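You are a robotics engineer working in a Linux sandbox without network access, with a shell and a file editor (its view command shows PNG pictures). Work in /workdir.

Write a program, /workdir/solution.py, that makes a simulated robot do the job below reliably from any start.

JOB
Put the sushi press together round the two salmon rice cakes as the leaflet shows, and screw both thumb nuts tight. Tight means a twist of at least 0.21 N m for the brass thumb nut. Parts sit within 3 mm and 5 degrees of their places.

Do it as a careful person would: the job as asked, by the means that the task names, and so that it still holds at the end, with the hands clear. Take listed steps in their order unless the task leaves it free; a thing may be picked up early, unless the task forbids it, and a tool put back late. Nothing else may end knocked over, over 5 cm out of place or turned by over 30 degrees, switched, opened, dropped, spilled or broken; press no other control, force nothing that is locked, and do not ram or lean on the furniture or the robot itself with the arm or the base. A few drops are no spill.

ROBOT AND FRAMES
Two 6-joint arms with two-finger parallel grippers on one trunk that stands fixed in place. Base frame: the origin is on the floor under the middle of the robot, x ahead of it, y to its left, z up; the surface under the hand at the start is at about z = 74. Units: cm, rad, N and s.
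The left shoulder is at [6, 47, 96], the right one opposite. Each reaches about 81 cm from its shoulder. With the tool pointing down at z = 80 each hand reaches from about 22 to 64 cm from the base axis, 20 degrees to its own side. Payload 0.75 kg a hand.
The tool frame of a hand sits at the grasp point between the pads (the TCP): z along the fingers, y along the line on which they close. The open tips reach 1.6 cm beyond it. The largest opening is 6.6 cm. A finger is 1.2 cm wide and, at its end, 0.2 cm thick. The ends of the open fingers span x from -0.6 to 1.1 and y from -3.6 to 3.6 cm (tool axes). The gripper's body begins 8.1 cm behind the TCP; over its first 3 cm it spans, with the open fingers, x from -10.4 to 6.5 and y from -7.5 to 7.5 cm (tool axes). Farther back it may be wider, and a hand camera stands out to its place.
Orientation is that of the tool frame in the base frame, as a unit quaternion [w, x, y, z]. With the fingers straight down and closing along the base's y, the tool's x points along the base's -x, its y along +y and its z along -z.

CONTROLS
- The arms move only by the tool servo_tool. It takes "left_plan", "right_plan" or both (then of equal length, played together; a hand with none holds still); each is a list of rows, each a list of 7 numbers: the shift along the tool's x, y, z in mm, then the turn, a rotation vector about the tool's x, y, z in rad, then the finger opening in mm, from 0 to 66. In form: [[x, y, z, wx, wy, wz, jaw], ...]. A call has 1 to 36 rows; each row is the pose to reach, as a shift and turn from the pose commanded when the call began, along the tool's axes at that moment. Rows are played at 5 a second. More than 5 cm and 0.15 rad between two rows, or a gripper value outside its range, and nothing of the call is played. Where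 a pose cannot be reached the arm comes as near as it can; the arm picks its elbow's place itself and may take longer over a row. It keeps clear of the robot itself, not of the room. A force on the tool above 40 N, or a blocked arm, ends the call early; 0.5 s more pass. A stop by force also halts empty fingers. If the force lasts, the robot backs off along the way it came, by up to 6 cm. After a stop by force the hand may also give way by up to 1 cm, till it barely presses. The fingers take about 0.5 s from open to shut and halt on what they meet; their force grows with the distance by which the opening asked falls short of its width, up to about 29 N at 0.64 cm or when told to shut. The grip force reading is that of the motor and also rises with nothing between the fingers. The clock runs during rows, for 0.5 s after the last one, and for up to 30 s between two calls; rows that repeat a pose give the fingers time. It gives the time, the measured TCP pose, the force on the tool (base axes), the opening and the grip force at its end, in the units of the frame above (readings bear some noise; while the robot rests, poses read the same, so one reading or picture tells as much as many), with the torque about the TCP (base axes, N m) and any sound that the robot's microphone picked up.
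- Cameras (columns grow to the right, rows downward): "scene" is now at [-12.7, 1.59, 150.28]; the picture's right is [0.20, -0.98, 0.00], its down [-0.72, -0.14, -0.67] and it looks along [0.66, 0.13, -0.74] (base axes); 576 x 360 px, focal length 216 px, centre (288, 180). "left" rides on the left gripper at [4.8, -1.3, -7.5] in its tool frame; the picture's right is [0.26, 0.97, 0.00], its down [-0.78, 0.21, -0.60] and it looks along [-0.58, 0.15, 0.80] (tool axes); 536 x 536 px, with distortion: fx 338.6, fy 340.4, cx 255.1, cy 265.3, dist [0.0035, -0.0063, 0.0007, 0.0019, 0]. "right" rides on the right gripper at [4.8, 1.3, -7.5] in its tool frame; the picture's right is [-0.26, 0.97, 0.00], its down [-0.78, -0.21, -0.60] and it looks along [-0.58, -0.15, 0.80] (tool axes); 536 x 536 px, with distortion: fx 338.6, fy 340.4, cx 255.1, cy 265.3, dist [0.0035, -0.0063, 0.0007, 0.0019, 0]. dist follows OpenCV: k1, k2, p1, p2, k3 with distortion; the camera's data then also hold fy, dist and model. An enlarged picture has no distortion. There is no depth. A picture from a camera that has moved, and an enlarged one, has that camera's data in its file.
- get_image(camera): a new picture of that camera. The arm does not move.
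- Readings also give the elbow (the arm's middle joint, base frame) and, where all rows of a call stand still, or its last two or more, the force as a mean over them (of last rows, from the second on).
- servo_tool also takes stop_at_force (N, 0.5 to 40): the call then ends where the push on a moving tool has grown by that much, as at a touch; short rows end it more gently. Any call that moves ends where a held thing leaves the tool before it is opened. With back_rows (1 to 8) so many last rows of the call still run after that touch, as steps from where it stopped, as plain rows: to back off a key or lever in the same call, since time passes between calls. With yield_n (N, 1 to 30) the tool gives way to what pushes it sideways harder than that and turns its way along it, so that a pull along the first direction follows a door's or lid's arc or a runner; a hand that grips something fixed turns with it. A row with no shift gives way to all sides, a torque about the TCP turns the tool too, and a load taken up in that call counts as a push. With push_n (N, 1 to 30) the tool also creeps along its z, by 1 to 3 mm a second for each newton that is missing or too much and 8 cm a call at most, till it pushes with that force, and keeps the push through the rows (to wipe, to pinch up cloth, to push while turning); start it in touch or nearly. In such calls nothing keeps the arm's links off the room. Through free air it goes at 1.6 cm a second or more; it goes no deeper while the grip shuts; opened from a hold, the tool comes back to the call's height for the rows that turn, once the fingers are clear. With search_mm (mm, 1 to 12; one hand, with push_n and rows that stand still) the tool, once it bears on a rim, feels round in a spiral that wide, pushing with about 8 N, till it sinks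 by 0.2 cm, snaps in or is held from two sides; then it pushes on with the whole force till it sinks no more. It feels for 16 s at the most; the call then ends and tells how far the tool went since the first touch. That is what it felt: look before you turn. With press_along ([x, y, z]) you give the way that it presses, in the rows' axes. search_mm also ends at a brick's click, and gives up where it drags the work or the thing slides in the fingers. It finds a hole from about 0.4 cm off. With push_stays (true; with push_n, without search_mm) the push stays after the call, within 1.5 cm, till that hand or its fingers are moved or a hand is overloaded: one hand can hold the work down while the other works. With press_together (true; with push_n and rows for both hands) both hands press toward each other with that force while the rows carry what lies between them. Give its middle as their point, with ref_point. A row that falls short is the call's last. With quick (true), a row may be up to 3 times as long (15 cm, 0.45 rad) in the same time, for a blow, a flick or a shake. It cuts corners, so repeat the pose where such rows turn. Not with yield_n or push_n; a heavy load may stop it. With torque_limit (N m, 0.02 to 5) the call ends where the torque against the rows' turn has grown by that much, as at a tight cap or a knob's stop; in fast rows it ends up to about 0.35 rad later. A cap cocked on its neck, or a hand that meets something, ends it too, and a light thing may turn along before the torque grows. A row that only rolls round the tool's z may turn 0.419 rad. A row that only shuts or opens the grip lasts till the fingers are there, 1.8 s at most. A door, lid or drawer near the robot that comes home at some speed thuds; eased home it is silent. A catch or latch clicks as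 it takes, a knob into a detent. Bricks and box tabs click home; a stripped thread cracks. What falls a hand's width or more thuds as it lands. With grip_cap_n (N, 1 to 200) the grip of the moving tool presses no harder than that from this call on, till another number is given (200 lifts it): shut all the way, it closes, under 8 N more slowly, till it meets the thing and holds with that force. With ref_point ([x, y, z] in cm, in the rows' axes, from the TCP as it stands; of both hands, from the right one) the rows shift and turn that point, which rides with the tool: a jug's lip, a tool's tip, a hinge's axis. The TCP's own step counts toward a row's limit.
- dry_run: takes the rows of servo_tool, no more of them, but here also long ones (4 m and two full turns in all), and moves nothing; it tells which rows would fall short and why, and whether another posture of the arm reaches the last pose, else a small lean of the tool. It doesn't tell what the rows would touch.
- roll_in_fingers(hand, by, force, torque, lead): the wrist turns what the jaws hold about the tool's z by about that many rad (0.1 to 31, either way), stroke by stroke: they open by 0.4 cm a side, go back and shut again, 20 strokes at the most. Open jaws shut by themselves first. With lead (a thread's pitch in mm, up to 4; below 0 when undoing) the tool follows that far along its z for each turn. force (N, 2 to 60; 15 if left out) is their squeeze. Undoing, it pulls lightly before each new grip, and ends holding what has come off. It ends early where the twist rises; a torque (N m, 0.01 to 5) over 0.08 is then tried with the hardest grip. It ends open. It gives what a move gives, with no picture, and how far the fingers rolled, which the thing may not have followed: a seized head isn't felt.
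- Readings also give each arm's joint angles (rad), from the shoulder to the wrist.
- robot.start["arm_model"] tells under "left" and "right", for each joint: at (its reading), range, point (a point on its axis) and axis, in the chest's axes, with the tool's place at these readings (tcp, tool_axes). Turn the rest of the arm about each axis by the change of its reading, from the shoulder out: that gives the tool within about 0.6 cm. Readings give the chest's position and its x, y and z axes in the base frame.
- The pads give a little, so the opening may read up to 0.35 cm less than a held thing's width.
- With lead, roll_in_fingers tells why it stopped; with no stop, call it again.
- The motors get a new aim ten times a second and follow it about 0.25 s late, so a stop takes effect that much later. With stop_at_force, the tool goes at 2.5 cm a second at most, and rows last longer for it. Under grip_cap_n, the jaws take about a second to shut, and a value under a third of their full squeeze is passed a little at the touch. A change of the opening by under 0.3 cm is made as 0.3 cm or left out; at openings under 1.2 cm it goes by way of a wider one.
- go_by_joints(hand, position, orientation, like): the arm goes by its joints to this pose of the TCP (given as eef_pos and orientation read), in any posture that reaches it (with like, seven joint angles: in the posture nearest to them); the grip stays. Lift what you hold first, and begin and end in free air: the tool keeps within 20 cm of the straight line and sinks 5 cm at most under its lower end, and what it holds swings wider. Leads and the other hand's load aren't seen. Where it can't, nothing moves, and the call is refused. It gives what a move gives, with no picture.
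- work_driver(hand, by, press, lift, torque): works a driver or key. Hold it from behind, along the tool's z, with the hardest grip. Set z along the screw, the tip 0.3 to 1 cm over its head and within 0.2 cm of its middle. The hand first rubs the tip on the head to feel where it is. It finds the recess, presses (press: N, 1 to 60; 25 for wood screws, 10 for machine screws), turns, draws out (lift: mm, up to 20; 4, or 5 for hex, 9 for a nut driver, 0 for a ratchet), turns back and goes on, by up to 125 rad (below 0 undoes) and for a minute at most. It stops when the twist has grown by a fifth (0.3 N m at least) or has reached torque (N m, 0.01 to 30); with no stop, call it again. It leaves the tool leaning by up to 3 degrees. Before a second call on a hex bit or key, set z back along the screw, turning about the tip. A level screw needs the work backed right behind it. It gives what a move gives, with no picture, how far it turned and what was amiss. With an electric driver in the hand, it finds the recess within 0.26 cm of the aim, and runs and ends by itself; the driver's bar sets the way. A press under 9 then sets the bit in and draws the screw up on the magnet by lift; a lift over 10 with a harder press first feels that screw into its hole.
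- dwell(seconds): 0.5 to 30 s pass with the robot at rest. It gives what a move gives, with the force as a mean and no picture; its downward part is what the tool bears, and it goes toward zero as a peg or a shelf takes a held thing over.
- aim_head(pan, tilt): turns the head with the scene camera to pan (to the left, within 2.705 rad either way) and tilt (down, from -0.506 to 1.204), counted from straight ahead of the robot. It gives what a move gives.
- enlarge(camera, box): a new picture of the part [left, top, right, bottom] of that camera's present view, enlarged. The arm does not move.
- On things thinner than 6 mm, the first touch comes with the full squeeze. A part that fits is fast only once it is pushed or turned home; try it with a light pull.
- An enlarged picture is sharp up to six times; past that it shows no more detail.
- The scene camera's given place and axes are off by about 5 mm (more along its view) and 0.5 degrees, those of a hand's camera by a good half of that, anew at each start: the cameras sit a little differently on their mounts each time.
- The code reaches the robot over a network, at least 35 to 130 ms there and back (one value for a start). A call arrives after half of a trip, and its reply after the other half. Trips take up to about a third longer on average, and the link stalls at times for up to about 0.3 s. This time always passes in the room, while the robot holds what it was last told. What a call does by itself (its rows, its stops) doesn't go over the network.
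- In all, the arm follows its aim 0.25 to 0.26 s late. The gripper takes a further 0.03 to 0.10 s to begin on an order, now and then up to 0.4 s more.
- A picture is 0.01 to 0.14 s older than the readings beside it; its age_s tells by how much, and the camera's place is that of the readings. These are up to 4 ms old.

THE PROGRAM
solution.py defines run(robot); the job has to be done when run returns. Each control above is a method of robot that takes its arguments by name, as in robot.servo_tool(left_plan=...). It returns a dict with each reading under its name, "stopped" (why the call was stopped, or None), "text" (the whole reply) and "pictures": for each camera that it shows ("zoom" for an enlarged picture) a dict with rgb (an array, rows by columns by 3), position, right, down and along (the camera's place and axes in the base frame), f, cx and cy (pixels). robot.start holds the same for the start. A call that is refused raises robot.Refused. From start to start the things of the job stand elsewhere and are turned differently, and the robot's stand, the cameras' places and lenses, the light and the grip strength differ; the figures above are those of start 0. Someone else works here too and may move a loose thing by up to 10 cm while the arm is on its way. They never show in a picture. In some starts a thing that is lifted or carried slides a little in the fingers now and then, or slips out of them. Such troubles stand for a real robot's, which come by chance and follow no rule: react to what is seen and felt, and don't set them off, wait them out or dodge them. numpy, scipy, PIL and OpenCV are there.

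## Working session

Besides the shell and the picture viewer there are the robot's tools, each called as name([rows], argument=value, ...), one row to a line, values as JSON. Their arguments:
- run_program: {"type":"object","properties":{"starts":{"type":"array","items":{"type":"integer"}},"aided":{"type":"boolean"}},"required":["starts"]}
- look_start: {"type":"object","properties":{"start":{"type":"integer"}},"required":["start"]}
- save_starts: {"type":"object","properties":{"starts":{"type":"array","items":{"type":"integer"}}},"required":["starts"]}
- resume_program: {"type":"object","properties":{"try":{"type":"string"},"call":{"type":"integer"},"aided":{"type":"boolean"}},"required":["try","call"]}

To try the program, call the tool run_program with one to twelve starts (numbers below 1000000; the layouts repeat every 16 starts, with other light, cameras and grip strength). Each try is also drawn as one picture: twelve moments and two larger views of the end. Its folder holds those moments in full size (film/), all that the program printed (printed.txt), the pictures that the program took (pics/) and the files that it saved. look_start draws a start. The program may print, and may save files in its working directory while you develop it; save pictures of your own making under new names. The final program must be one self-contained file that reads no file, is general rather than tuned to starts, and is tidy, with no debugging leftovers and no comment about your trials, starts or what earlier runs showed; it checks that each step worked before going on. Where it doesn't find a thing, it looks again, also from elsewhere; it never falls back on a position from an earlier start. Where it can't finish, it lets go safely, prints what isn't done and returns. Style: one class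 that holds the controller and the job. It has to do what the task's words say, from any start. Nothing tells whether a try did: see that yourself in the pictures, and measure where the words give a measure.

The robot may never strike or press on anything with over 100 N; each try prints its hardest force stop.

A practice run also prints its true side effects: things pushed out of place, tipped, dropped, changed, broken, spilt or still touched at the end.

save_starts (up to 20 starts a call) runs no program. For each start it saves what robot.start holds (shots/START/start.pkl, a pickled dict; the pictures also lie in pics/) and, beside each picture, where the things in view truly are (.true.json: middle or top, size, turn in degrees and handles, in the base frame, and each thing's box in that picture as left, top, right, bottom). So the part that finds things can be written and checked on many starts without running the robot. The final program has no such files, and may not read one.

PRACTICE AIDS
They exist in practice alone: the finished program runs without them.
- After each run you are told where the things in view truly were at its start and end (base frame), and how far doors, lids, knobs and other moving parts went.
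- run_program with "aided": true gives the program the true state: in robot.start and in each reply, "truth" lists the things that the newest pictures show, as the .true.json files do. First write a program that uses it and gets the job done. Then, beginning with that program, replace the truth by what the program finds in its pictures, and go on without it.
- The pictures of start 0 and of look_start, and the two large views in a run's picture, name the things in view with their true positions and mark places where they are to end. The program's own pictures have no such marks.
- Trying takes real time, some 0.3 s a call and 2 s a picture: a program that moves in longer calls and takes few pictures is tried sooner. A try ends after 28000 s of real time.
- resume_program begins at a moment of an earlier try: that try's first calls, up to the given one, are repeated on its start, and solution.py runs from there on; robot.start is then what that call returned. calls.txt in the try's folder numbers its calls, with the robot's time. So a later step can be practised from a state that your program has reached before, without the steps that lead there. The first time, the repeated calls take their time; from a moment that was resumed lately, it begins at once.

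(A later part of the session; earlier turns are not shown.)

```bash
cd /workdir/dev; cat p3_find.py p4_arm.py
```

```text
from p2_see import *  # DEV
# ---------------------------------------------------------------- finding things

WANTED = {"leaflet": 1, "base": 1, "bar": 1, "cake": 2, "platter": 1, "block": 2, "long board": 2, "short board": 3, "nut": 2}


def resting_pose(shape, R, level=TABLE_Z):
    """The pose of a model turned by R, with its middle over the origin and its lowest point on the level."""
    middle = R @ shape.middle
    return pose((-middle[0], -middle[1], level - np.min(shape.skin @ R[2])), R)


def silhouette(view, things, corner=(0, 0), size=None):
    """The material that the things show in each pixel of a window, and -1 elsewhere."""
    picture = np.full(tuple(view.size if size is None else size)[::-1], -1, np.int16)
    solids = [(carry(thing.T, solid.corners), solid.material) for thing in things for solid in thing.model.solids]
    for corners, material in sorted(solids, key=lambda solid: solid[0][:, 2].max()):
        outline = cv2.convexHull(np.rint((project(view, corners)[0] - corner) * 16).astype(np.int32))
        cv2.fillConvexPoly(picture, outline, int(material), cv2.LINE_8, 4)
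    return picture


def on_work_area(points):
    return (points[..., 0] > TABLE_FRONT) & (points[..., 0] < 88) & (np.abs(points[..., 1] - 5) < 58)


def reduced(view, factor):
    odds = view.odds[:, factor // 2::factor, factor // 2::factor]
    return Record(camera=view.camera, focal=view.focal / factor, centre=(view.centre - factor // 2) / factor,
                  size=np.array(odds.shape[:0:-1]), odds=odds)


def likely_places(view, name, rest, known, count):
    """Poses of a thing, resting as given, whose silhouettes suit the colours that the known things leave over."""
    shape = MODELS[name]
    view = reduced(view, 1 + int(shape.reach / 8))
    colours = [m for m in dict.fromkeys(shape.materials) if m < STEEL]
    covered = silhouette(view, known)
    spare = {m: view.odds[m] * (1 - cv2.dilate(np.uint8(covered == m), np.ones((3, 3), np.uint8))) for m in colours}
    rows, columns = np.nonzero(spare[colours[-1]] > 0.6)
    level = carry(rest, shape.middle)[2]
    spots, cell = on_level(view, np.c_[columns, rows], level), max(8.0, 0.8 * shape.reach)
    cells, sizes = np.unique(np.rint(spots[on_work_area(spots), :2] / cell), axis=0, return_counts=True)
    margin = 200
    inner = {m: np.pad(np.maximum(spare[m], np.float32(0.4) * (covered >= 0)), margin) for m in colours}
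    outer = np.pad(sum(spare.values()), margin)
    yaws = np.arange(0, (shape.symmetry if rest[2, 2] > 0.9 else 2 * np.pi) + 1e-3, min(0.2, 0.9 / shape.reach))
    places = []
    for x, y in cells[sizes > 8] * cell:
        centre, depth = project(view, np.array([x, y, level]))
        half, slack = (int(size * view.focal[0] / depth) + 4 for size in (shape.reach, 0.55 * cell))
        corner = np.rint(centre).astype(int) - half
        left, top = corner - slack + margin
        window = np.s_[top:top + 2 * (half + slack) + 1, left:left + 2 * (half + slack) + 1]
        if min(left, top) < 0 or outer[window].shape != (2 * (half + slack) + 1,) * 2:
            continue
        for yaw in yaws:
            T = flat_pose(x, y, yaw, 0) @ rest
            drawn = silhouette(view, [new_thing(name, T)], corner, (2 * half + 1,) * 2)
            rim = np.float32(cv2.dilate(np.uint8(drawn >= 0), np.ones((7, 7), np.uint8)) & (drawn < 0))
            score = sum(cv2.matchTemplate(inner[m][window], np.float32(drawn == m), cv2.TM_CCORR) for m in colours)
            score /= max(1, np.isin(drawn, colours).sum())
            score -= 0.5 * cv2.matchTemplate(outer[window], rim, cv2.TM_CCORR) / rim.sum()
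            _, best, _, at = cv2.minMaxLoc(score)
            spot = on_level(view, centre + at - slack, level)
            if best > 0.42 and on_work_area(spot):
                places.append((best, shifted(T, spot - (x, y, level))))
    chosen = []
    for _, T in sorted(places, key=lambda place: -place[0]):
        if len(chosen) < count and all(mismatch(shape, T, other) > 2 for other in chosen):
            chosen.append(T)
    return chosen


def like_poses(shape, T):
    """The poses in which a thing looks the same as at T."""
    return [T @ flat_pose(0, 0, yaw, 0) for yaw in np.arange(0, 6.2, shape.symmetry or np.pi / 12)]


def nearest_like(shape, goal, T):
    """Of the poses that look like the goal, the one nearest to T."""
    R = goal[:3, :3].T @ T[:3, :3]
    yaw = np.arctan2(R[1, 0] - R[0, 1], R[0, 0] + R[1, 1])
    return goal @ flat_pose(0, 0, yaw - wrap(yaw, shape.symmetry) if shape.symmetry else yaw, 0)


def mismatch(shape, T, goal):
    """How far the farthest point of a thing at T is from where it would be at the goal."""
    return np.linalg.norm(carry(T, shape.skin) - carry(nearest_like(shape, goal, T), shape.skin), axis=1).max()


def colour_share(view, thing, things):
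    """How well the pixels in which the thing should show suit its colours."""
    rows, columns = np.nonzero(silhouette(view, [thing])[::2, ::2] >= 0)
    pixels, eye = 2 * np.c_[columns, rows], view.camera.T[:3, 3]
    targets = eye + rays(view, pixels)
    reach, material = first_hit(eye, targets, [thing], 0.08)
    shown = (reach < first_hit(eye, targets, without(things, thing))[0]) & (material < STEEL)
    return odds_at(view, material[shown], pixels[shown]).mean() if shown.any() else 0.0


def overlaps(thing, others):
    return bool(others) and gap_between(bulk([thing]), np.eye(4), bulk(others), 1, False) < -0.4


def find(name, rests, views, known, count):
    """Up to count things of this kind that show in the views (the first is the widest) besides the known ones."""
    found = []
    while len(found) < count:
        tried = []
        for rest in rests:
            for T in likely_places(views[0], name, rest, known + found, 4):
                thing = new_thing(name, T)
                things = known + found + [thing]
                fit(views, [thing], things, [freedom([thing], middle_of(thing), on_table(1.0, 0.2))], (8, 5, 3))
                if thing.seen > 10 and not overlaps(thing, known + found):
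                    tried.append((thing.support * colour_share(views[0], thing, things), thing))
        merit, thing = max(tried, key=lambda entry: entry[0], default=(0, None))
        DEBUG.append((name, [round(float(m), 2) for m, _ in tried]))  # DEV
        if merit < 0.5:
            break
        found.append(thing)
    return found


DEBUG = []  # DEV
from p3_find import *  # DEV
# ---------------------------------------------------------------- arms

HANDS = ("left", "right")
JOINTS = [0, 1, 3, 4, 5, 6]
ARM_LINK, WRIST_TO_TOOL, FARTHEST = 30.3, 20.0, 59.3
JOINT_STIFFNESS = np.array([55.0, 65.0, 70.0, 20.0, 40.0, 10.0])  # N m a radian


def new_arm(start, hand):
    """An arm's six moving joints, and what is believed about it.

    .error holds the offsets of the joint readings and a remaining step of the tool; .doubt is its covariance.
    """
    description, chest = start["arm_model"][hand], np.array(start["chest position"])
    at, limits, points, axes = (np.array(description[key], float)[JOINTS] for key in ("at", "range", "point", "axis"))
    return Record(name=hand, side=1 if hand == "left" else -1, at=at, limits=limits, points=points + chest, axes=unit(axes),
                  tool=pose(description["tcp"] + chest, nearest_rotation(description["tool_axes"])),
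                  shoulder=points[1] + chest, q=at, command=None, jaw=FULL_OPENING, width=FULL_OPENING, error=np.zeros(12),
                  doubt=np.diag(np.square([0.012, 0.015, 0.025, 0.035, 0.035, 0.05, 0.6, 0.6, 0.2, 0.003, 0.003, 0.003])),
                  mount=inverse(pose_in(start, hand)) @ camera_pose(start["pictures"][hand]), load=None, hold=None)


def pose_in(reply, hand):
    return pose(reply[hand + "_eef_pos"], Rotation.from_quat(np.roll(reply[hand + "_orientation"], -1)).as_matrix())


def forward(arm, q):
    """The tool's pose at these joint angles, and its Jacobian (shift, then turn)."""
    R, p, axes, points = np.eye(3), np.zeros(3), np.empty((6, 3)), np.empty((6, 3))
    for j in range(6):
        axes[j], points[j] = R @ arm.axes[j], R @ arm.points[j] + p
        R = R @ turn(arm.axes[j] * (q[j] - arm.at[j]))
        p = points[j] - R @ arm.points[j]
    T = pose(p, R) @ arm.tool
    return T, np.c_[np.cross(axes, T[:3, 3] - points), axes].T


def joints_for(arm, T, q):
    """Joint angles near q that put the tool at T, and how far (cm) they miss it."""
    scale = np.array([1, 1, 1, 20, 20, 20.0])
    for _ in range(30):
        reached, J = forward(arm, q)
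        miss = difference(T, reached) * scale
        if length(miss) < 0.003:
            break
        J = J * scale[:, None]
        step = np.linalg.solve(J.T @ J + 0.3 * np.eye(6), J.T @ miss)
        q = np.clip(q + step / max(1.0, np.abs(step).max() / 0.4), *arm.limits.T)
    return q, length(miss)


def posture_for(arm, T):
    """The joint angles for T with the elbow up and the wrist bent forward, or None."""
    line = wrist_of(T) - arm.shoulder
    q, miss = joints_for(arm, T, np.array([np.arctan2(line[1], line[0]), 0, 1.8, 0, 1.2, 0]))
    return q if miss < 0.1 and q[4] > 0.1 else None


def tool_of(arm):
    """Where the tool is believed to be in truth."""
    return nudged(forward(arm, arm.q + arm.error[:6])[0], arm.error[6:])


def readings_for(arm, T, q):
    """The joint readings near q at which the tool is truly at T."""
    true, miss = joints_for(arm, nudged(T, -arm.error[6:]), q + arm.error[:6])
    return true - arm.error[:6], miss


def friction_band(arm, q):
    """Middle and half width of the band in which each joint comes to rest, counted from its command."""
    beyond = length((wrist_of(forward(arm, q)[0]) - arm.shoulder)[:2]) - 45
    return (np.array([0, 17.5 + 0.33 * beyond, 6, 0, 0, 0]) / 1000, np.array([2.5, 11.5 + 0.15 * beyond, 5.5, 1, 1.5, 1]) / 1000)


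def error_gain(arm):
    return np.hstack([forward(arm, arm.q + arm.error[:6])[1], np.eye(6)])


def add_doubt(arm, shift, swing):
    arm.doubt[6:, 6:] += covariance_of([shift] * 3 + [swing] * 3)


def hand_freedom(arm, bodies):
    gain = error_gain(arm)
    return freedom(bodies, tool_of(arm)[:3, 3], gain @ arm.doubt @ gain.T)


def learn_from(arm, free):
    """Shares out what a fit found about the tool's pose among the arm's errors."""
    share = arm.doubt @ error_gain(arm).T @ np.linalg.inv(free.covariance)
    arm.error = arm.error + share @ free.total
    arm.doubt = arm.doubt - share @ (free.covariance - free.remaining) @ share.T
    add_doubt(arm, 0.04, 0.002)


def wrist_of(T):
    return T[..., :3, 3] - WRIST_TO_TOOL * T[..., :3, 2]


def strain(arm, T, headroom=0.0):
    """A cost for stretching and twisting to the tool poses T; infinite where they are out of reach."""
    line = wrist_of(T) - arm.shoulder
    distance = np.linalg.norm(line, axis=-1)
    stretch = np.maximum(distance, np.linalg.norm(line + Z * headroom, axis=-1))
    across = unit(np.cross(Z, line))
    sag = np.sqrt(np.maximum(ARM_LINK ** 2 - distance ** 2 / 4, 0))[..., None]
    forearm = unit(line / 2 - sag * np.cross(unit(line), across))
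    bend = np.arccos(np.clip(np.sum(forearm * T[..., :3, 2], axis=-1), -1, 1))
    hinge = unit(np.cross(forearm, T[..., :3, 2]))
    roll, twist = (np.arccos(np.clip(np.sum(hinge * axis, axis=-1), -1, 1)) for axis in (across, T[..., :3, 1]))
    cost = (np.maximum(stretch - 53, 0) / 3.5) ** 2 + (twist / 1.7) ** 4 + (roll / 1.3) ** 4 + (np.maximum(0.6 - bend, 0) / 0.2) ** 2
    possible = (stretch < FARTHEST) & (np.linalg.norm(line[..., :2], axis=-1) > 17)
    return np.where(possible & (twist < 2.6) & (roll < 2.0) & (bend > 0.2) & (bend < 2.05), cost, np.inf)


def within_reach(arm, T):
    """T, drawn level toward the shoulder as far as the arm's length demands."""
    line = wrist_of(T) - arm.shoulder
    spare = np.sqrt((FARTHEST - 0.3) ** 2 - line[2] ** 2) - length(line[:2])
    return shifted(T, min(spare, 0) * unit(line * [1, 1, 0]))


def arm_things(arm):
    return gripper_things(tool_of(arm), arm.width)
```

```bash
cd /workdir/dev; cat p5_plan.py
```

```text
from p4_arm import *  # DEV
# ---------------------------------------------------------------- planning

PAD = np.array([0.37, 0, 1.25])
LOOK_BACK = 9.0


def new_seat(name, x, y, z, yaw, entry, drop=0.0):
    """Where a part belongs on the base, how far above that it first meets something, and where it is let go."""
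    return Record(name=name, local=pose((x, y, z), turn(Z * yaw)), entry=entry, drop=drop, costs=None)


BOARD_TOP = GROOVE_FLOOR + LONG_HEIGHT
SEATS = ([new_seat("long board", 0, y, GROOVE_FLOOR, 0, BASE_TOP - GROOVE_FLOOR) for y in (GROOVE_Y, -GROOVE_Y)]
         + [new_seat("cake", x, 0, BASE_TOP, 0, BOARD_TOP - BASE_TOP) for x in (-LEAF_X, LEAF_X)]
         + [new_seat("short board", x, 0, BASE_TOP, np.pi / 2, BOARD_TOP - BASE_TOP, 0.6) for x in (0, SLOT_X, -SLOT_X)]
         + [new_seat("block", x, 0, BASE_TOP + CAKE_HEIGHT, 0, BOARD_TOP - BASE_TOP - CAKE_HEIGHT) for x in (-LEAF_X, LEAF_X)]
         + [new_seat("bar", 0, 0, POST_SHOULDER, 0, STUD_TOP - POST_SHOULDER)]
         + [new_seat("nut", x, 0, POST_SHOULDER + BAR_HEIGHT, 0, STUD_TOP - POST_SHOULDER - BAR_HEIGHT) for x in (POST_X, -POST_X)])


def tool_pose(point, heading, tilt=0.0, pad=PAD):
    """The tool with its pads at the point, closing across the heading and leaning back from it by tilt."""
    R = turn(Z * heading) @ turn(-Y * tilt) @ np.diag([-1.0, 1, -1])
    return pose(point - R @ pad, R)


def new_grips(width, spots, headings, tilts, tilt_cost=1.0, pad=PAD):
    """Ways to hold a thing, in its own frame. A spot is (along the heading, height, cost)."""
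    return [Record(T=tool_pose(np.array([along * np.cos(heading), along * np.sin(heading), height]), heading, tilt, pad),
                   width=width, cost=cost + tilt_cost * (tilt / 0.45) ** 2)
            for along, height, cost in spots for heading in headings for tilt in tilts]


def headings(count):
    return np.arange(count) * 2 * np.pi / count


TILTS = np.arange(-0.3, 0.8, 0.1)
GRIPS = {
    "long board": new_grips(BOARD_THICKNESS, [(0, 1.85, 0), (-2.2, 3.1, 0.6), (2.2, 3.1, 0.8)], headings(2), TILTS),
    "short board": new_grips(BOARD_THICKNESS, [(0, 3.2, 0), (-1.4, 3.2, 0.6), (-2.8, 3.2, 2)], headings(2), TILTS),
    "cake": new_grips(CAKE_SIDE, [(0, 1.7, 0), (0.5, 1.9, 0.5)], headings(4), TILTS),
    "block": new_grips(2 * KNOB_RADIUS, [(0, 2.3, 0)], headings(12), TILTS[3:]),
    "bar": new_grips(BAR_WIDTH, [(0, 0.8, 0), (-1.5, 0.8, 1)], headings(2), TILTS),
    "nut": new_grips(2 * NUT_RADIUS, [(0, 0.9, 0)], headings(24), np.arange(0, 0.95, 0.1), 0.5),
}
TURNING_GRIPS = new_grips(2 * NUT_RADIUS, [(0, 0.65, 0)], headings(24), [0.0], pad=PAD * Z)
POST_GRIPS = new_grips(2 * POST_RADIUS, [(0, 5.5, 0)], headings(24), np.arange(0.4, 0.85, 0.1), 0.3)


def grips_for(seat):
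    return TURNING_GRIPS if seat.name == "nut" else GRIPS[seat.name]


def grip_strains(arm, grips, poses, headroom):
    """For each pose of a thing (rows) and each grip on it (columns), the cost to the arm."""
    return strain(arm, np.asarray(poses)[:, None] @ np.array([grip.T for grip in grips]), headroom)


def grip_costs(grips):
    return np.array([grip.cost for grip in grips])


def open_width(grip):
    return min(grip.width + 1.8, FULL_OPENING)


def gripper_bulk(opening):
    return bulk(gripper_things(np.eye(4), opening))


def tightness(gap, wanted):
    """A cost for passing closer than wanted; infinite for touching."""
    return np.inf if gap < 0.1 else 4 * max(0, 1 - gap / wanted) ** 2


def best_way(arms, thing, goals, extra, grips, others, headroom, drop=0.0):
    """The cheapest arm, grip and goal for moving a thing, or None. extra is a cost for each goal."""
    costs = np.array([grip_strains(arm, grips, [thing.T], 3.0) + grip_strains(arm, grips, goals, headroom)
                      + grip_costs(grips) + np.reshape(extra, (-1, 1)) for arm in arms])
    fixed, best, taking = bulk(others), None, {}
    opened, eased = gripper_bulk(open_width(grips[0])), gripper_bulk(grips[0].width + 0.5)
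    for index in np.argsort(costs, axis=None)[:400]:
        a, g, k = np.unravel_index(index, costs.shape)
        cost = costs[a, g, k]
        if cost >= (best.cost if best else np.inf):
            break
        if k not in taking:
            T = thing.T @ grips[k].T
            taking[k] = tightness(min(gap_between(opened, T @ pose(-Z * back), fixed, 1.0, False) for back in (0, 2, 4)), 1.0)
            taking[k] += tightness(carry(T, opened.points)[:, 2].min() - TABLE_Z, 0.3)
        cost += taking[k]
        if cost < (best.cost if best else np.inf):
            cost += tightness(gap_between(eased, shifted(goals[g] @ grips[k].T, Z * drop), fixed, 0.7, False), 0.7)
        if cost < (best.cost if best else np.inf):
            best = Record(cost=cost, arm=arms[a], grip=grips[k], goal=goals[g], thing=thing)
    return best


def free_spots(name, others, room, yaws):
    """Upright poses on the table that leave room round a thing."""
    fixed, body = bulk(others), bulk([new_thing(name, np.eye(4))])
    spots = [flat_pose(x, y, yaw) for x in np.arange(28, 60, 4.0) for y in np.arange(-48, 57, 4.0) for yaw in yaws]
    return [T for T in spots if np.all(carry(T, body.points)[:, :2] > (TABLE_FRONT + 3, -46))
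            and gap_between(body, T, fixed, room, False) >= room]


def seat_costs(seat):
    """The cost of each grip (columns) in each of a seat's like poses (rows), with the earlier parts in place."""
    if seat.costs is None:
        earlier = SEATS[:[other is seat for other in SEATS].index(True)]
        fixed = bulk([new_thing("base", np.eye(4))] + [new_thing(other.name, other.local) for other in earlier])
        grips = grips_for(seat)
        eased = gripper_bulk(grips[0].width + 0.5)
        seat.costs = np.array([[grip.cost + tightness(gap_between(eased, shifted(T @ grip.T, Z * seat.drop), fixed, 0.7, False), 0.7)
                                for grip in grips] for T in like_poses(MODELS[seat.name], seat.local)])
    return seat.costs


def onward_costs(arms, seat, station, spots):
    """For each spot, the least cost of taking a part from there to its seat, with the base at the station."""
    grips, goals = grips_for(seat), like_poses(MODELS[seat.name], station @ seat.local)
    return np.min([(grip_strains(arm, grips, spots, 3.0)
                    + (grip_strains(arm, grips, goals, seat.entry + 2.5) + seat_costs(seat)).min(axis=0)).min(axis=1)
                   for arm in arms], axis=0)


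def station_costs(arms, stations, seats, parts):
    """How hard it is to fill the seats with the base at each of these poses. The next seat counts most."""
    total = 0
    for seat in seats:
        usable = np.flatnonzero(np.isfinite(seat_costs(seat)[0]))
        grips, side = [grips_for(seat)[k] for k in usable], sum(part.T[1, 3] for part in parts if part.name == seat.name)
        handover = {"cake": 30, "bar": 0, "nut": 0}.get(seat.name, 5)
        costs = [(grip_strains(arm, grips, stations @ seat.local, seat.entry + 2.5) + seat_costs(seat)[0, usable]).min(axis=1)
                 + handover * (side * arm.side < 0) for arm in arms]
        total = total + np.minimum(np.min(costs, axis=0), 100 if seat is seats[0] else 18)
    return total


def plate_gaps(path, thing):
    """How near the base's plate is to a thing at each pose of a path."""
    local = (carry(thing.T, thing.model.skin) - path[:, None, :3, 3]) @ path[:, :3, :3]
    return np.max(np.abs(local[..., :2]) - MODELS["base"].high[:2], axis=2).min(axis=1)


def slide_to(start, station, others):
    """The cheapest way to slide the base to the station: its path, and the parts that have to be moved first."""
    whole, slides = difference(station, start), []
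    for across, swing in ((0.5, 0.5), (0, 0), (1, 1), (1, 0), (0, 1)):
        path = np.array([start] + line_of_poses([start, nudged(start, whole * [0.5, across, 0, 0, 0, swing]), station], 1.0, 0.05))
        gaps = [plate_gaps(path, thing) for thing in others]
        blockers = [thing for thing, gap in zip(others, gaps) if gap[-1] < 1.8 or gap.min() < min(1.2, gap[0] - 0.3)]
        cost = sum(np.inf if thing.name in ("cake", "platter", "leaflet") else 6 for thing in blockers)
        slides.append(Record(path=list(path), blockers=blockers, cost=cost))
    return min(slides, key=lambda slide: slide.cost)


def best_slide(arms, base, seats, others):
    """The slide to a station where the hands reach the seats so much better that it is worth it, or None."""
    square = yaw_of(base.T) - wrap(yaw_of(base.T) + np.pi / 2, np.pi)
    stations = np.array([flat_pose(x, y, square + lean) for x in np.arange(32, 50, 2.0) for y in np.arange(-8, 15, 1.0)
                         for lean in np.arange(-0.6, 0.7, 0.2)])
    costs = station_costs(arms, stations, seats, others) + 0.1 * np.linalg.norm(stations[:, :2, 3] - base.T[:2, 3], axis=1)
    least, best = station_costs(arms, base.T[None], seats, others)[0] - 12, None
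    immovable = [thing for thing in others if thing.name in ("platter", "leaflet")]
    for i in np.argsort(costs):
        if costs[i] >= least:
            break
        if (carry(stations[i], base.model.skin)[:, 0].min() > TABLE_FRONT + 2.5
                and all(plate_gaps(stations[i][None], thing)[0] > 1.8 for thing in immovable)):
            slide = slide_to(base.T, stations[i], others)
            if costs[i] + slide.cost < least:
                least, best = costs[i] + slide.cost, slide
    return best


def route(arm, start, end, mover, fixed, margin=2.2):
    """Waypoints for the tool: up, across by the joints at the lowest height that is clear, and down."""
    lowest, best = max(start[2, 3], end[2, 3]), (-np.inf, None)
    for level in np.arange(lowest, max(lowest + 1, 106), 2.0):
        up, down = (within_reach(arm, shifted(T, Z * (level - T[2, 3]))) for T in (start, end))
        postures = [posture_for(arm, T) for T in (up, down)]
        if any(q is None for q in postures):
            continue
        count = 2 + int(max(length(difference(up, down)[:3]) / 5, np.abs(postures[1] - postures[0]).max() / 0.19))
        across = [forward(arm, q)[0] for q in np.linspace(*postures, count)]
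        gap = min(gap_between(mover, T, fixed, margin) for T in line_of_poses(across, 2.0))
        best = max(best, (gap, across), key=lambda entry: entry[0])
        if gap >= margin:
            break
    return [*best[1], end] if best[0] > 0.3 else []


def watching_poses(arm, target):
    """Tool poses from which the arm's camera sees the target above its fingers."""
    sight = unit([-0.22, 0, 0.975])
    for azimuth, tilt in product(np.radians([45, 60, 75, 90, 105, 120]), (0.5, 0.7, 0.9)):
        yield tool_pose(target, arm.side * -azimuth, tilt, arm.mount[:3, 3] + 33 * sight)


def information(view, part, things):
    """How much the part's edges in a view would tell about its pose."""
    edges = visible_edges(view, [part], things, 1.0)
    gain = pixel_gain(edges, [part], freedom([part], middle_of(part), None), edges.normal)[edges.outline]
    return gain.T @ gain
```

```bash
cd /workdir/dev; cat p6_job.py
```

```text
from p5_plan import *  # DEV
# ---------------------------------------------------------------- the job

SURVEY_AREAS = [(22, 84, -45, 58), (22, 80, 8, 58), (24, 72, -18, 28), (22, 80, -42, -2)]
CAKE_GRIP, FULL_GRIP = 2.5, 200
THREAD_PITCH, NUT_TORQUE = 1.25, 0.3


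class SushiPressJob:
    def __init__(self, robot):
        self.robot = robot
        self.arms = [new_arm(robot.start, hand) for hand in HANDS]
        self.head = Record(T=None, white=None)
        self.things = []
        self.take_readings(robot.start)

    # ------------------------------------------------------------ moving

    def call(self, control, **arguments):
        reply = getattr(self.robot, control)(**arguments)
        if "left_eef_pos" in reply:
            self.take_readings(reply)
        return reply

    def take_readings(self, reply):
        for arm in self.arms:
            before = forward(arm, arm.q)[0]
            T = pose_in(reply, arm.name)
            arm.q = joints_for(arm, T, np.array(reply[arm.name + "_joint angles"])[JOINTS])[0]
            arm.width = reply[arm.name + "_width"]
            arm.wrench = np.r_[reply[arm.name + "_ft_force"], reply[arm.name + "_ft_torque"]]
            step = difference(T, before)
            travel = np.sqrt(length(step[:3]) + 15 * length(step[3:]))
            add_doubt(arm, 0.03 * travel, 0.001 * travel)
            if arm.load is not None:
                arm.load.T = tool_of(arm) @ arm.hold

    @staticmethod
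    def recover_command(arm):
        """Works out the commanded pose from the motors' torque, after a call that left it unknown."""
        J = forward(arm, arm.q)[1] * np.array([0.01] * 3 + [1] * 3)[:, None]
        middle = friction_band(arm, arm.q)[0]
        arm.command = forward(arm, arm.q - 0.8 * middle - J.T @ arm.wrench / JOINT_STIFFNESS * [1, 1, 1, 0, 0, 0])[0]

    @staticmethod
    def commands_for(arm, path, wound):
        """Poses to command so that the tool, which trails by its joints' friction, follows the path."""
        q = arm.q
        lag = q - joints_for(arm, arm.command, q)[0]
        commands = []
        for T in path:
            middle, half = friction_band(arm, q)
            if not wound:
                lag = np.clip(lag, middle - half - 0.002, middle + half + 0.002)
            aim, miss = readings_for(arm, T, q)
            if miss > 1.5:
                raise RuntimeError(f"the {arm.name} hand cannot reach")
            edge = middle - np.sign(aim - q) * half
            wanted = np.where(aim > q, np.minimum(lag, edge), np.maximum(lag, edge))
            lag, q = lag + np.clip(np.abs(aim - q) / 0.002, 0, 1) * (wanted - lag), aim
            commands.append(forward(arm, q - lag)[0])
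        return commands

    def send(self, arms, commands, **options):
        """Plays lists of commanded poses, one list an arm and all of one length."""
        rows, previous = [], [arm.command for arm in arms]
        for poses in zip(*commands):
            steps = [difference(T, before) for T, before in zip(poses, previous)]
            count = 1 + int(max(max(length(step[:3]) / 4.5, length(step[3:]) / 0.14) for step in steps))
            rows += [[nudged(T, step * (i + 1) / count) for T, step in zip(previous, steps)] for i in range(count)]
            previous = poses
        for first in range(0, len(rows), 36):
            plans = {}
            for i, arm in enumerate(arms):
                relative = [inverse(arm.command) @ row[i] for row in rows[first:first + 36]]
                plans[arm.name + "_plan"] = [[*map(float, 10 * T[:3, 3]), *map(float, rotvec_of(T)), 10.0 * arm.jaw]
                                             for T in relative]
            reply = self.call("servo_tool", **plans, **options)
            for arm, T in zip(arms, rows[first:first + 36][-1]):
                arm.command = T
            if reply["stopped"]:
                for arm in arms:
                    self.recover_command(arm)
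                raise RuntimeError(reply["stopped"])

    def follow(self, arms, paths, wound=False):
        count = max(map(len, paths))
        self.send(arms, [self.commands_for(arm, path + path[-1:] * (count - len(path)), wound) for arm, path in zip(arms, paths)])

    def move(self, arm, *waypoints, step=2.0):
        self.follow([arm], [line_of_poses([tool_of(arm), *waypoints], step) + [waypoints[-1]]])

    def settle(self, arm, T, tolerance=0.06, slack=0.0):
        """Corrects the tool until it reads within tolerance of T. Its height may be off by slack more."""
        for _ in range(7):
            now = tool_of(arm)
            aim = shifted(T, Z * np.clip(now[2, 3] - T[2, 3], -slack, slack))
            off = difference(aim, now)
            if max(length(off[:3]), 8 * length(off[3:])) < tolerance:
                return True
            self.follow([arm], [line_of_poses([now, aim], 1.0)], wound=True)
        return False

    def set_jaw(self, arm, opening, **options):
        arm.jaw = min(opening, FULL_OPENING)
        self.send([arm], [[arm.command] * 4], **options)

    def other(self, arm):
        return without(self.arms, arm)[0]

    def moving_bulk(self, arm):
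        load = [] if arm.load is None else [new_thing(arm.load.name, arm.hold)]
        return bulk(gripper_things(np.eye(4), arm.width if load else max(arm.width, arm.jaw)) + load)

    def travel(self, arm, T, margin=2.2):
        fixed = bulk(without(self.things, arm.load) + arm_things(self.other(arm)))
        waypoints = route(arm, tool_of(arm), T, self.moving_bulk(arm), fixed, margin)
        if not waypoints:
            raise RuntimeError(f"the {arm.name} hand has no clear way")
        self.move(arm, *waypoints, step=3.0 if arm.load is None else 2.0)

    def park(self, arm):
        home = tool_pose(np.array([26, 52 * arm.side, 101]), 0)
        if length(difference(home, tool_of(arm))[:3]) > 5:
            self.travel(arm, home)
            self.set_jaw(arm, FULL_OPENING)

    def lower(self, arm, T, step=0.3, patience=3):
        """Goes down to T in small corrected steps, and gives the height that is left where something stops it."""
        stalls = 0
        while stalls < patience:
            left = tool_of(arm)[2, 3] - T[2, 3]
            if left < 0.08:
                break
            self.follow([arm], [[shifted(T, Z * max(0, left - step))]], wound=True)
            progress = left - tool_of(arm)[2, 3] + T[2, 3]
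            stalls = stalls + 1 if progress < 0.3 * min(step, left) else 0
        return tool_of(arm)[2, 3] - T[2, 3]

    # ------------------------------------------------------------ looking

    def lens(self, name, camera):
        """A view that only serves to tell where things would show."""
        return new_view(self.robot.start["pictures"][name], camera)

    def picture(self, owner, camera, things, target=None):
        """A view from the head or an arm; with target points, enlarged round them."""
        name = getattr(owner, "name", "scene")
        if target is None:
            picture = self.call("get_image", camera=name)["pictures"][name]
        else:
            lens = self.lens(name, camera)
            pixels = project(lens, target)[0]
            half = np.maximum(np.ptp(pixels, axis=0) / 2, lens.size / 12)
            middle = np.clip((pixels.min(axis=0) + pixels.max(axis=0)) / 2, lens.size / 12, lens.size * 11 / 12)
            box = np.r_[np.maximum(middle - half, 0), np.minimum(middle + half, lens.size)]
            picture = self.call("enlarge", camera=name, box=[int(value) for value in box])["pictures"]["zoom"]
        view = new_view(picture, camera)
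        owner.white = table_white(view, things, owner.white)
        view.odds = colour_odds(view.rgb, owner.white)
        return view

    def calibrate_mount(self, arm):
        """Finds where the hand's camera truly sits, from the fingertips in its picture."""
        arm.white = None
        T = tool_of(arm)
        camera, fingers = Record(T=T @ arm.mount), arm_things(arm)[:2]
        view = self.picture(arm, camera, fingers)
        free = freedom([camera], camera.T[:3, 3], covariance_of([0.2, 0.2, 0.45, 0.005, 0.005, 0.005], camera.T[:3, :3]))
        align_coarsely([view], fingers, fingers, free)
        fit([view], fingers, fingers, [free], (12, 8, 5, 4))
        if min(finger.support for finger in fingers) > 0.6:
            arm.mount = inverse(T) @ camera.T

    @property
    def base(self):
        return next(thing for thing in self.things if thing.name == "base")

    def riders(self):
        return [thing for thing in self.things if thing.seat is not None]

    def loose(self):
        return [thing for thing in self.things if thing.seat is None and thing.name != "base"]

    def table_freedoms(self, subjects, shift, swing):
        groups = [[thing] + (self.riders() if thing.name == "base" else []) for thing in subjects if thing.seat is None]
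        return [freedom(group, middle_of(group[0]), on_table(shift, swing)) for group in groups]

    def survey(self):
        for arm in self.arms:
            self.park(arm)
        self.scan()

    def scan(self):
        """Finds all things with the head camera."""
        views = [self.picture(self.head, self.head, self.things, np.array(list(product(area[:2], area[2:], (TABLE_Z, 82)))))
                 for area in SURVEY_AREAS]
        first = not self.things
        if not first:
            fit(views, self.things, self.things, self.table_freedoms(self.things, 0.5, 0.05))
            self.things = [thing for thing in self.things if thing.support > 0.6 or thing.seat is not None]
        for name, count in WANTED.items():
            missing = count - sum(thing.name == name for thing in self.things)
            levels = [TABLE_Z + 0.8] if name == "cake" else [TABLE_Z]
            self.things += find(name, [resting_pose(MODELS[name], np.eye(3), level) for level in levels], views, self.things, missing)
        if first:
            head = freedom([self.head], self.head.T[:3, 3], covariance_of([0.6] * 3 + [0.009] * 3))
            fit(views, self.things, self.things, [head] + self.table_freedoms(self.things, 1.0, 0.1), (5, 3, 3))

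    def look(self, arm, part=None, spread=None, helpers=False):
        """Fits the arm's error and the things near to what its camera sees; with helpers, the other cameras too.

        part may be off by spread: along the tool's axes if it is held, else along the world's.
        """
        arms = [arm, self.other(arm)] if helpers else [arm]
        hands = {a.name: arm_things(a) for a in self.arms}
        everything = self.things + hands["left"] + hands["right"]
        target = None if part is None else middle_of(part) + (part.model.reach + 3) * np.r_[np.eye(3), -np.eye(3)]
        views, hand_freedoms = [], []
        for a in arms:
            camera = Record(T=tool_of(a) @ a.mount)
            views.append(self.picture(a, camera, everything, None if a is arm else target))
            hand_freedoms.append(hand_freedom(a, [camera] + hands[a.name] + [a.load] * (a.load is not None)))
        subjects = [thing for thing in self.things if thing.trusted and length(middle_of(thing) - tool_of(arm)[:3, 3]) < 35]
        standing = without(subjects, part)
        for view, free in zip(views, hand_freedoms):
            if np.trace(free.covariance[:3, :3]) > 0.15 ** 2:
                align_coarsely([view], standing, everything, free)
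        if helpers:
            views.append(self.picture(self.head, self.head, everything, target))
        freedoms = hand_freedoms + self.table_freedoms(standing, 0.15, 0.015)
        if part is not None:
            held = part is arm.load
            fit(views, standing, everything, freedoms, (9, 5))
            free = freedom([part], carry(tool_of(arm), PAD) if held else middle_of(part),
                           covariance_of(spread, tool_of(arm)[:3, :3] if held else np.eye(3)))
            if max(spread[:3]) > 0.15:
                align_coarsely(views, [part], everything, free)
            freedoms.append(free)
        fit(views, subjects, everything, freedoms)
        for a, free in zip(arms, hand_freedoms):
            learn_from(a, free)
        if arm.load is not None:
            arm.hold = inverse(tool_of(arm)) @ arm.load.T

    def watch_from_aside(self, arm, part):
        """Brings the arm to where its camera sees most of the part."""
        worker = arm_things(self.other(arm))
        things, mover, places = self.things + worker, gripper_bulk(FULL_OPENING), []
        fixed = bulk(things)
        known = information(self.lens("scene", self.head), part, things) + np.diag([10, 10, 10, 200, 200, 200])
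        for T in watching_poses(arm, middle_of(part) - Z):
            if gap_between(mover, T, fixed, 4) >= 4 and np.isfinite(strain(arm, T)):
                doubt = np.diag(np.linalg.inv(known + information(self.lens(arm.name, Record(T=T @ arm.mount)), part, things)))
                places.append((np.log(doubt @ np.repeat([1, part.model.reach ** 2 / 4], 3)) + 0.2 * strain(arm, T), T))
        for _, T in sorted(places, key=lambda place: place[0]):
            if route(arm, tool_of(arm), T, mover, fixed, 3.5):
                return self.travel(arm, T, 3.5)
        raise RuntimeError("no place to watch from")

    # ------------------------------------------------------------ handling

    def approach(self, arm, thing, grip):
        """Brings the open fingers before the thing, looking at it twice on the way."""
        self.travel(arm, within_reach(arm, thing.T @ grip @ pose((1.5, 0, -LOOK_BACK))))
        for back in (4.0, None):
            self.look(arm)
            if thing.support < 0.55 or thing.seen < 10:
                raise RuntimeError(f"the {thing.name} is not where it was")
            if back:
                self.move(arm, thing.T @ grip @ pose(-Z * back))

    def take(self, arm, thing, grip):
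        self.approach(arm, thing, grip.T)
        T = thing.T @ grip.T
        self.set_jaw(arm, open_width(grip))
        self.move(arm, T @ pose(-Z * 2), T @ pose(-Z * 0.5), step=1.0)
        self.settle(arm, T @ pose(-Z * 0.5), 0.2, 0.3)
        if self.lower(arm, T) > 0.35:
            raise RuntimeError(f"the fingers met something above the {thing.name}")
        self.settle(arm, T, 0.17, 0.1)
        hold = inverse(tool_of(arm)) @ thing.T
        self.set_jaw(arm, 0, grip_cap_n=CAKE_GRIP if thing.name == "cake" else FULL_GRIP)
        self.set_jaw(arm, 0)
        if not -0.3 < grip.width - arm.width < (1.1 if thing.name == "cake" else 0.5):
            raise RuntimeError(f"the grip on the {thing.name} failed")
        if thing.name == "cake":
            thing.model = cake_model(np.abs(grip.T[:2, 1]) * (grip.width - arm.width))
        arm.load, arm.hold = thing, pose(hold[:3, 3] * [1, 0, 1], hold[:3, :3])
        self.move(arm, shifted(tool_of(arm), Z * 1.5), step=1.0)

    def aim_for(self, arm, goal, height=0.0):
        """The tool's pose that has the held part this high above the goal."""
        return shifted(nearest_like(arm.load.model, goal, arm.load.T) @ inverse(arm.hold), Z * height)

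    def let_go(self, arm):
        arm.load.model, arm.load = MODELS[arm.load.name], None
        self.set_jaw(arm, arm.width + 0.9)
        self.move(arm, within_reach(arm, tool_of(arm) @ pose(-Z * 0.1)), step=1.0)

    def back_off(self, arm, height=4.0):
        self.move(arm, within_reach(arm, shifted(tool_of(arm), Z * height)), step=1.0)

    def put_down(self, way):
        """Moves a thing to a free spot on the table."""
        arm, thing = way.arm, way.thing
        self.take(arm, thing, way.grip)
        self.travel(arm, shifted(way.goal @ inverse(arm.hold), Z * 2.5))
        self.look(arm, thing, [0.3, 0.1, 0.3, 0.03, 0.08, 0.03])
        self.lower(arm, self.aim_for(arm, way.goal, -0.6), 0.4, 2)
        self.let_go(arm)
        thing.T = flat_pose(*thing.T[:2, 3], yaw_of(thing.T))
        self.back_off(arm)

    def goal_of(self, seat):
        return self.base.T @ seat.local

    def line_up(self, arm, seat, height):
        """Brings the held part over its seat by what the cameras see."""
        for _ in range(4):
            self.settle(arm, self.aim_for(arm, self.goal_of(seat), height), 0.05, 0.2)
            self.look(arm, arm.load, [0.1, 0.05, 0.1, 0.01, 0.02, 0.01], helpers=True)
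            if arm.load.support < 0.5:
                raise RuntimeError(f"the {seat.name} is not in the fingers as it was")
            off = difference(self.aim_for(arm, self.goal_of(seat), height), tool_of(arm))
            if length(off[:2]) < 0.1 and abs(off[2]) < 0.35 and length(off[3:]) < 0.015:
                return

    def fit_part(self, way, seat):
        arm, part = way.arm, way.thing
        self.take(arm, part, way.grip)
        self.travel(arm, shifted(way.goal @ inverse(arm.hold), Z * (seat.entry + 2.5)))
        self.watch_from_aside(self.other(arm), part)
        self.look(arm, part, [0.4, 0.1, 0.4, 0.04, 0.12, 0.06], helpers=True)
        self.line_up(arm, seat, seat.entry + 0.6)
        if seat.name == "nut":
            return self.screw_down(arm, seat)
        if seat.name in ("cake", "short board"):
            self.lower(arm, self.aim_for(arm, self.goal_of(seat), seat.entry - 0.5))
            self.line_up(arm, seat, seat.entry - 0.5)
        left = self.lower(arm, self.aim_for(arm, self.goal_of(seat), seat.drop))
        self.look(arm, part, [0.1, 0.05, 0.1, 0.02, 0.03, 0.01], helpers=True)
        self.note("left", left)  # DEV
        self.let_go(arm)
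        self.back_off(arm)
        self.set_jaw(arm, FULL_OPENING)
        part.T = nearest_like(part.model, self.goal_of(seat), part.T)
        self.look(arm, part, [0.2, 0.2, 0.3, 0.03, 0.03, 0.03], helpers=True)
        self.note("seated", difference(part.T, nearest_like(part.model, self.goal_of(seat), part.T)), part.support)  # DEV
        if part.support < 0.5 or mismatch(part.model, part.T, self.goal_of(seat)) > 0.3:
            raise RuntimeError(f"the {seat.name} did not go home")
        part.seat = seat

    def screw_down(self, arm, seat):
        raise KeyboardInterrupt

    # ------------------------------------------------------------ steps

    def open_seats(self):
        return without(SEATS, *(thing.seat for thing in self.riders()))

    def way_to_table(self, thing, station, keep_clear=()):
        """The best way to a free spot from which the thing can then go to its seat, or None."""
        others, seat = without(self.things, thing), next(seat for seat in self.open_seats() if seat.name == thing.name)
        spots = free_spots(thing.name, others + list(keep_clear), 4.0, np.arange(0, thing.model.symmetry or 0.1, np.pi / 4))
        onward = onward_costs(self.arms, seat, station, spots)
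        onward += 0.03 * np.array([length(T[:3, 3] - thing.T[:3, 3]) for T in spots])
        ends = [(T, onward[i]) for i in np.argsort(onward)[:200] for T in like_poses(thing.model, spots[i])]
        return best_way(self.arms, thing, *zip(*ends), GRIPS[thing.name], others, 3.0)

    def slide_base(self, path):
        """Slides the base along the path, each hand holding one post."""
        base = self.base
        holds = []
        for arm in self.arms:
            post = max((pose(X * x) for x in (POST_X, -POST_X)), key=lambda T: arm.side * (base.T @ T)[1, 3])
            costs = grip_strains(arm, POST_GRIPS, [T @ post for T in path], 1.0).max(axis=0) + grip_costs(POST_GRIPS)
            fixed, opened = bulk(self.things), gripper_bulk(4.0)
            for k in np.argsort(costs)[:30]:
                costs[k] += tightness(gap_between(opened, base.T @ post @ POST_GRIPS[k].T, fixed, 1.0), 1.0) - 100
            holds.append(post @ POST_GRIPS[int(np.argmin(costs))].T)
            self.approach(arm, base, holds[-1])
            self.set_jaw(arm, 4.0)
        for arm, hold in zip(self.arms, holds):
            self.move(arm, base.T @ hold, step=1.0)
            self.settle(arm, base.T @ hold, 0.15, 0.3)
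            self.set_jaw(arm, 0, grip_cap_n=FULL_GRIP)
            if abs(arm.width - 2 * POST_RADIUS) > 0.5:
                raise RuntimeError("the grip on a post failed")
        self.follow(self.arms, [[T @ hold for T in path] for hold in holds])
        for _ in range(2):
            self.follow(self.arms, [[path[-1] @ hold] for hold in holds], wound=True)
        base.T = path[-1]
        for arm in self.arms:
            self.set_jaw(arm, 4.0)
            self.move(arm, tool_of(arm) @ pose(-Z * 7), step=1.5)

    def fill(self, seat):
        goals, grips = like_poses(MODELS[seat.name], self.goal_of(seat)), grips_for(seat)
        parts = [thing for thing in self.loose() if thing.name == seat.name]
        ways = [best_way(self.arms, part, goals, np.zeros(len(goals)), grips, without(self.things, part), seat.entry + 2.5,
                         seat.drop) for part in parts]
        way = min(filter(None, ways), key=lambda way: way.cost, default=None)
        self.note("way", seat.name, way and (way.arm.name, way.cost, way.grip.cost))  # DEV
        if way is not None and way.cost < 12:
            return self.fit_part(way, seat)
        relays = [self.way_to_table(part, self.base.T) for part in parts]
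        relay = min(filter(None, relays), key=lambda way: way.cost, default=None)
        self.note("relay", relay and (relay.arm.name, relay.cost, relay.goal[:3, 3]))  # DEV
        if way is not None and (relay is None or way.cost < relay.cost + 3):
            return self.fit_part(way, seat)
        if relay is None:
            raise RuntimeError(f"no way to fit the {seat.name}")
        self.put_down(relay)

    def prepare(self):
        for arm in self.arms:
            home = tool_pose(np.array([26, 52 * arm.side, 101]), 0)
            self.call("go_by_joints", hand=arm.name, position=home[:3, 3].tolist(),
                      orientation=np.roll(Rotation.from_matrix(home[:3, :3]).as_quat(), 1).tolist())
            arm.command = home
        self.call("aim_head", pan=0.08, tilt=0.86)
        self.head.T = camera_pose(self.call("get_image", camera="scene")["pictures"]["scene"])
        for arm in self.arms:
            self.calibrate_mount(arm)

    def next_step(self):
        seats = self.open_seats()
        slide = best_slide(self.arms, self.base, seats, self.loose())
        if slide is None:
            self.fill(seats[0])
        elif slide.blockers:
            swept = [new_thing("base", T) for T in slide.path[::3] + slide.path[-1:]]
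            self.put_down(self.way_to_table(slide.blockers[0], slide.path[-1], swept))
        else:
            self.slide_base(slide.path)

    def run(self):
        self.prepare()
        self.work()

    def work(self):
        while self.open_seats():
            self.survey()
            self.next_step()


def run(robot):
    SushiPressJob(robot).run()
```

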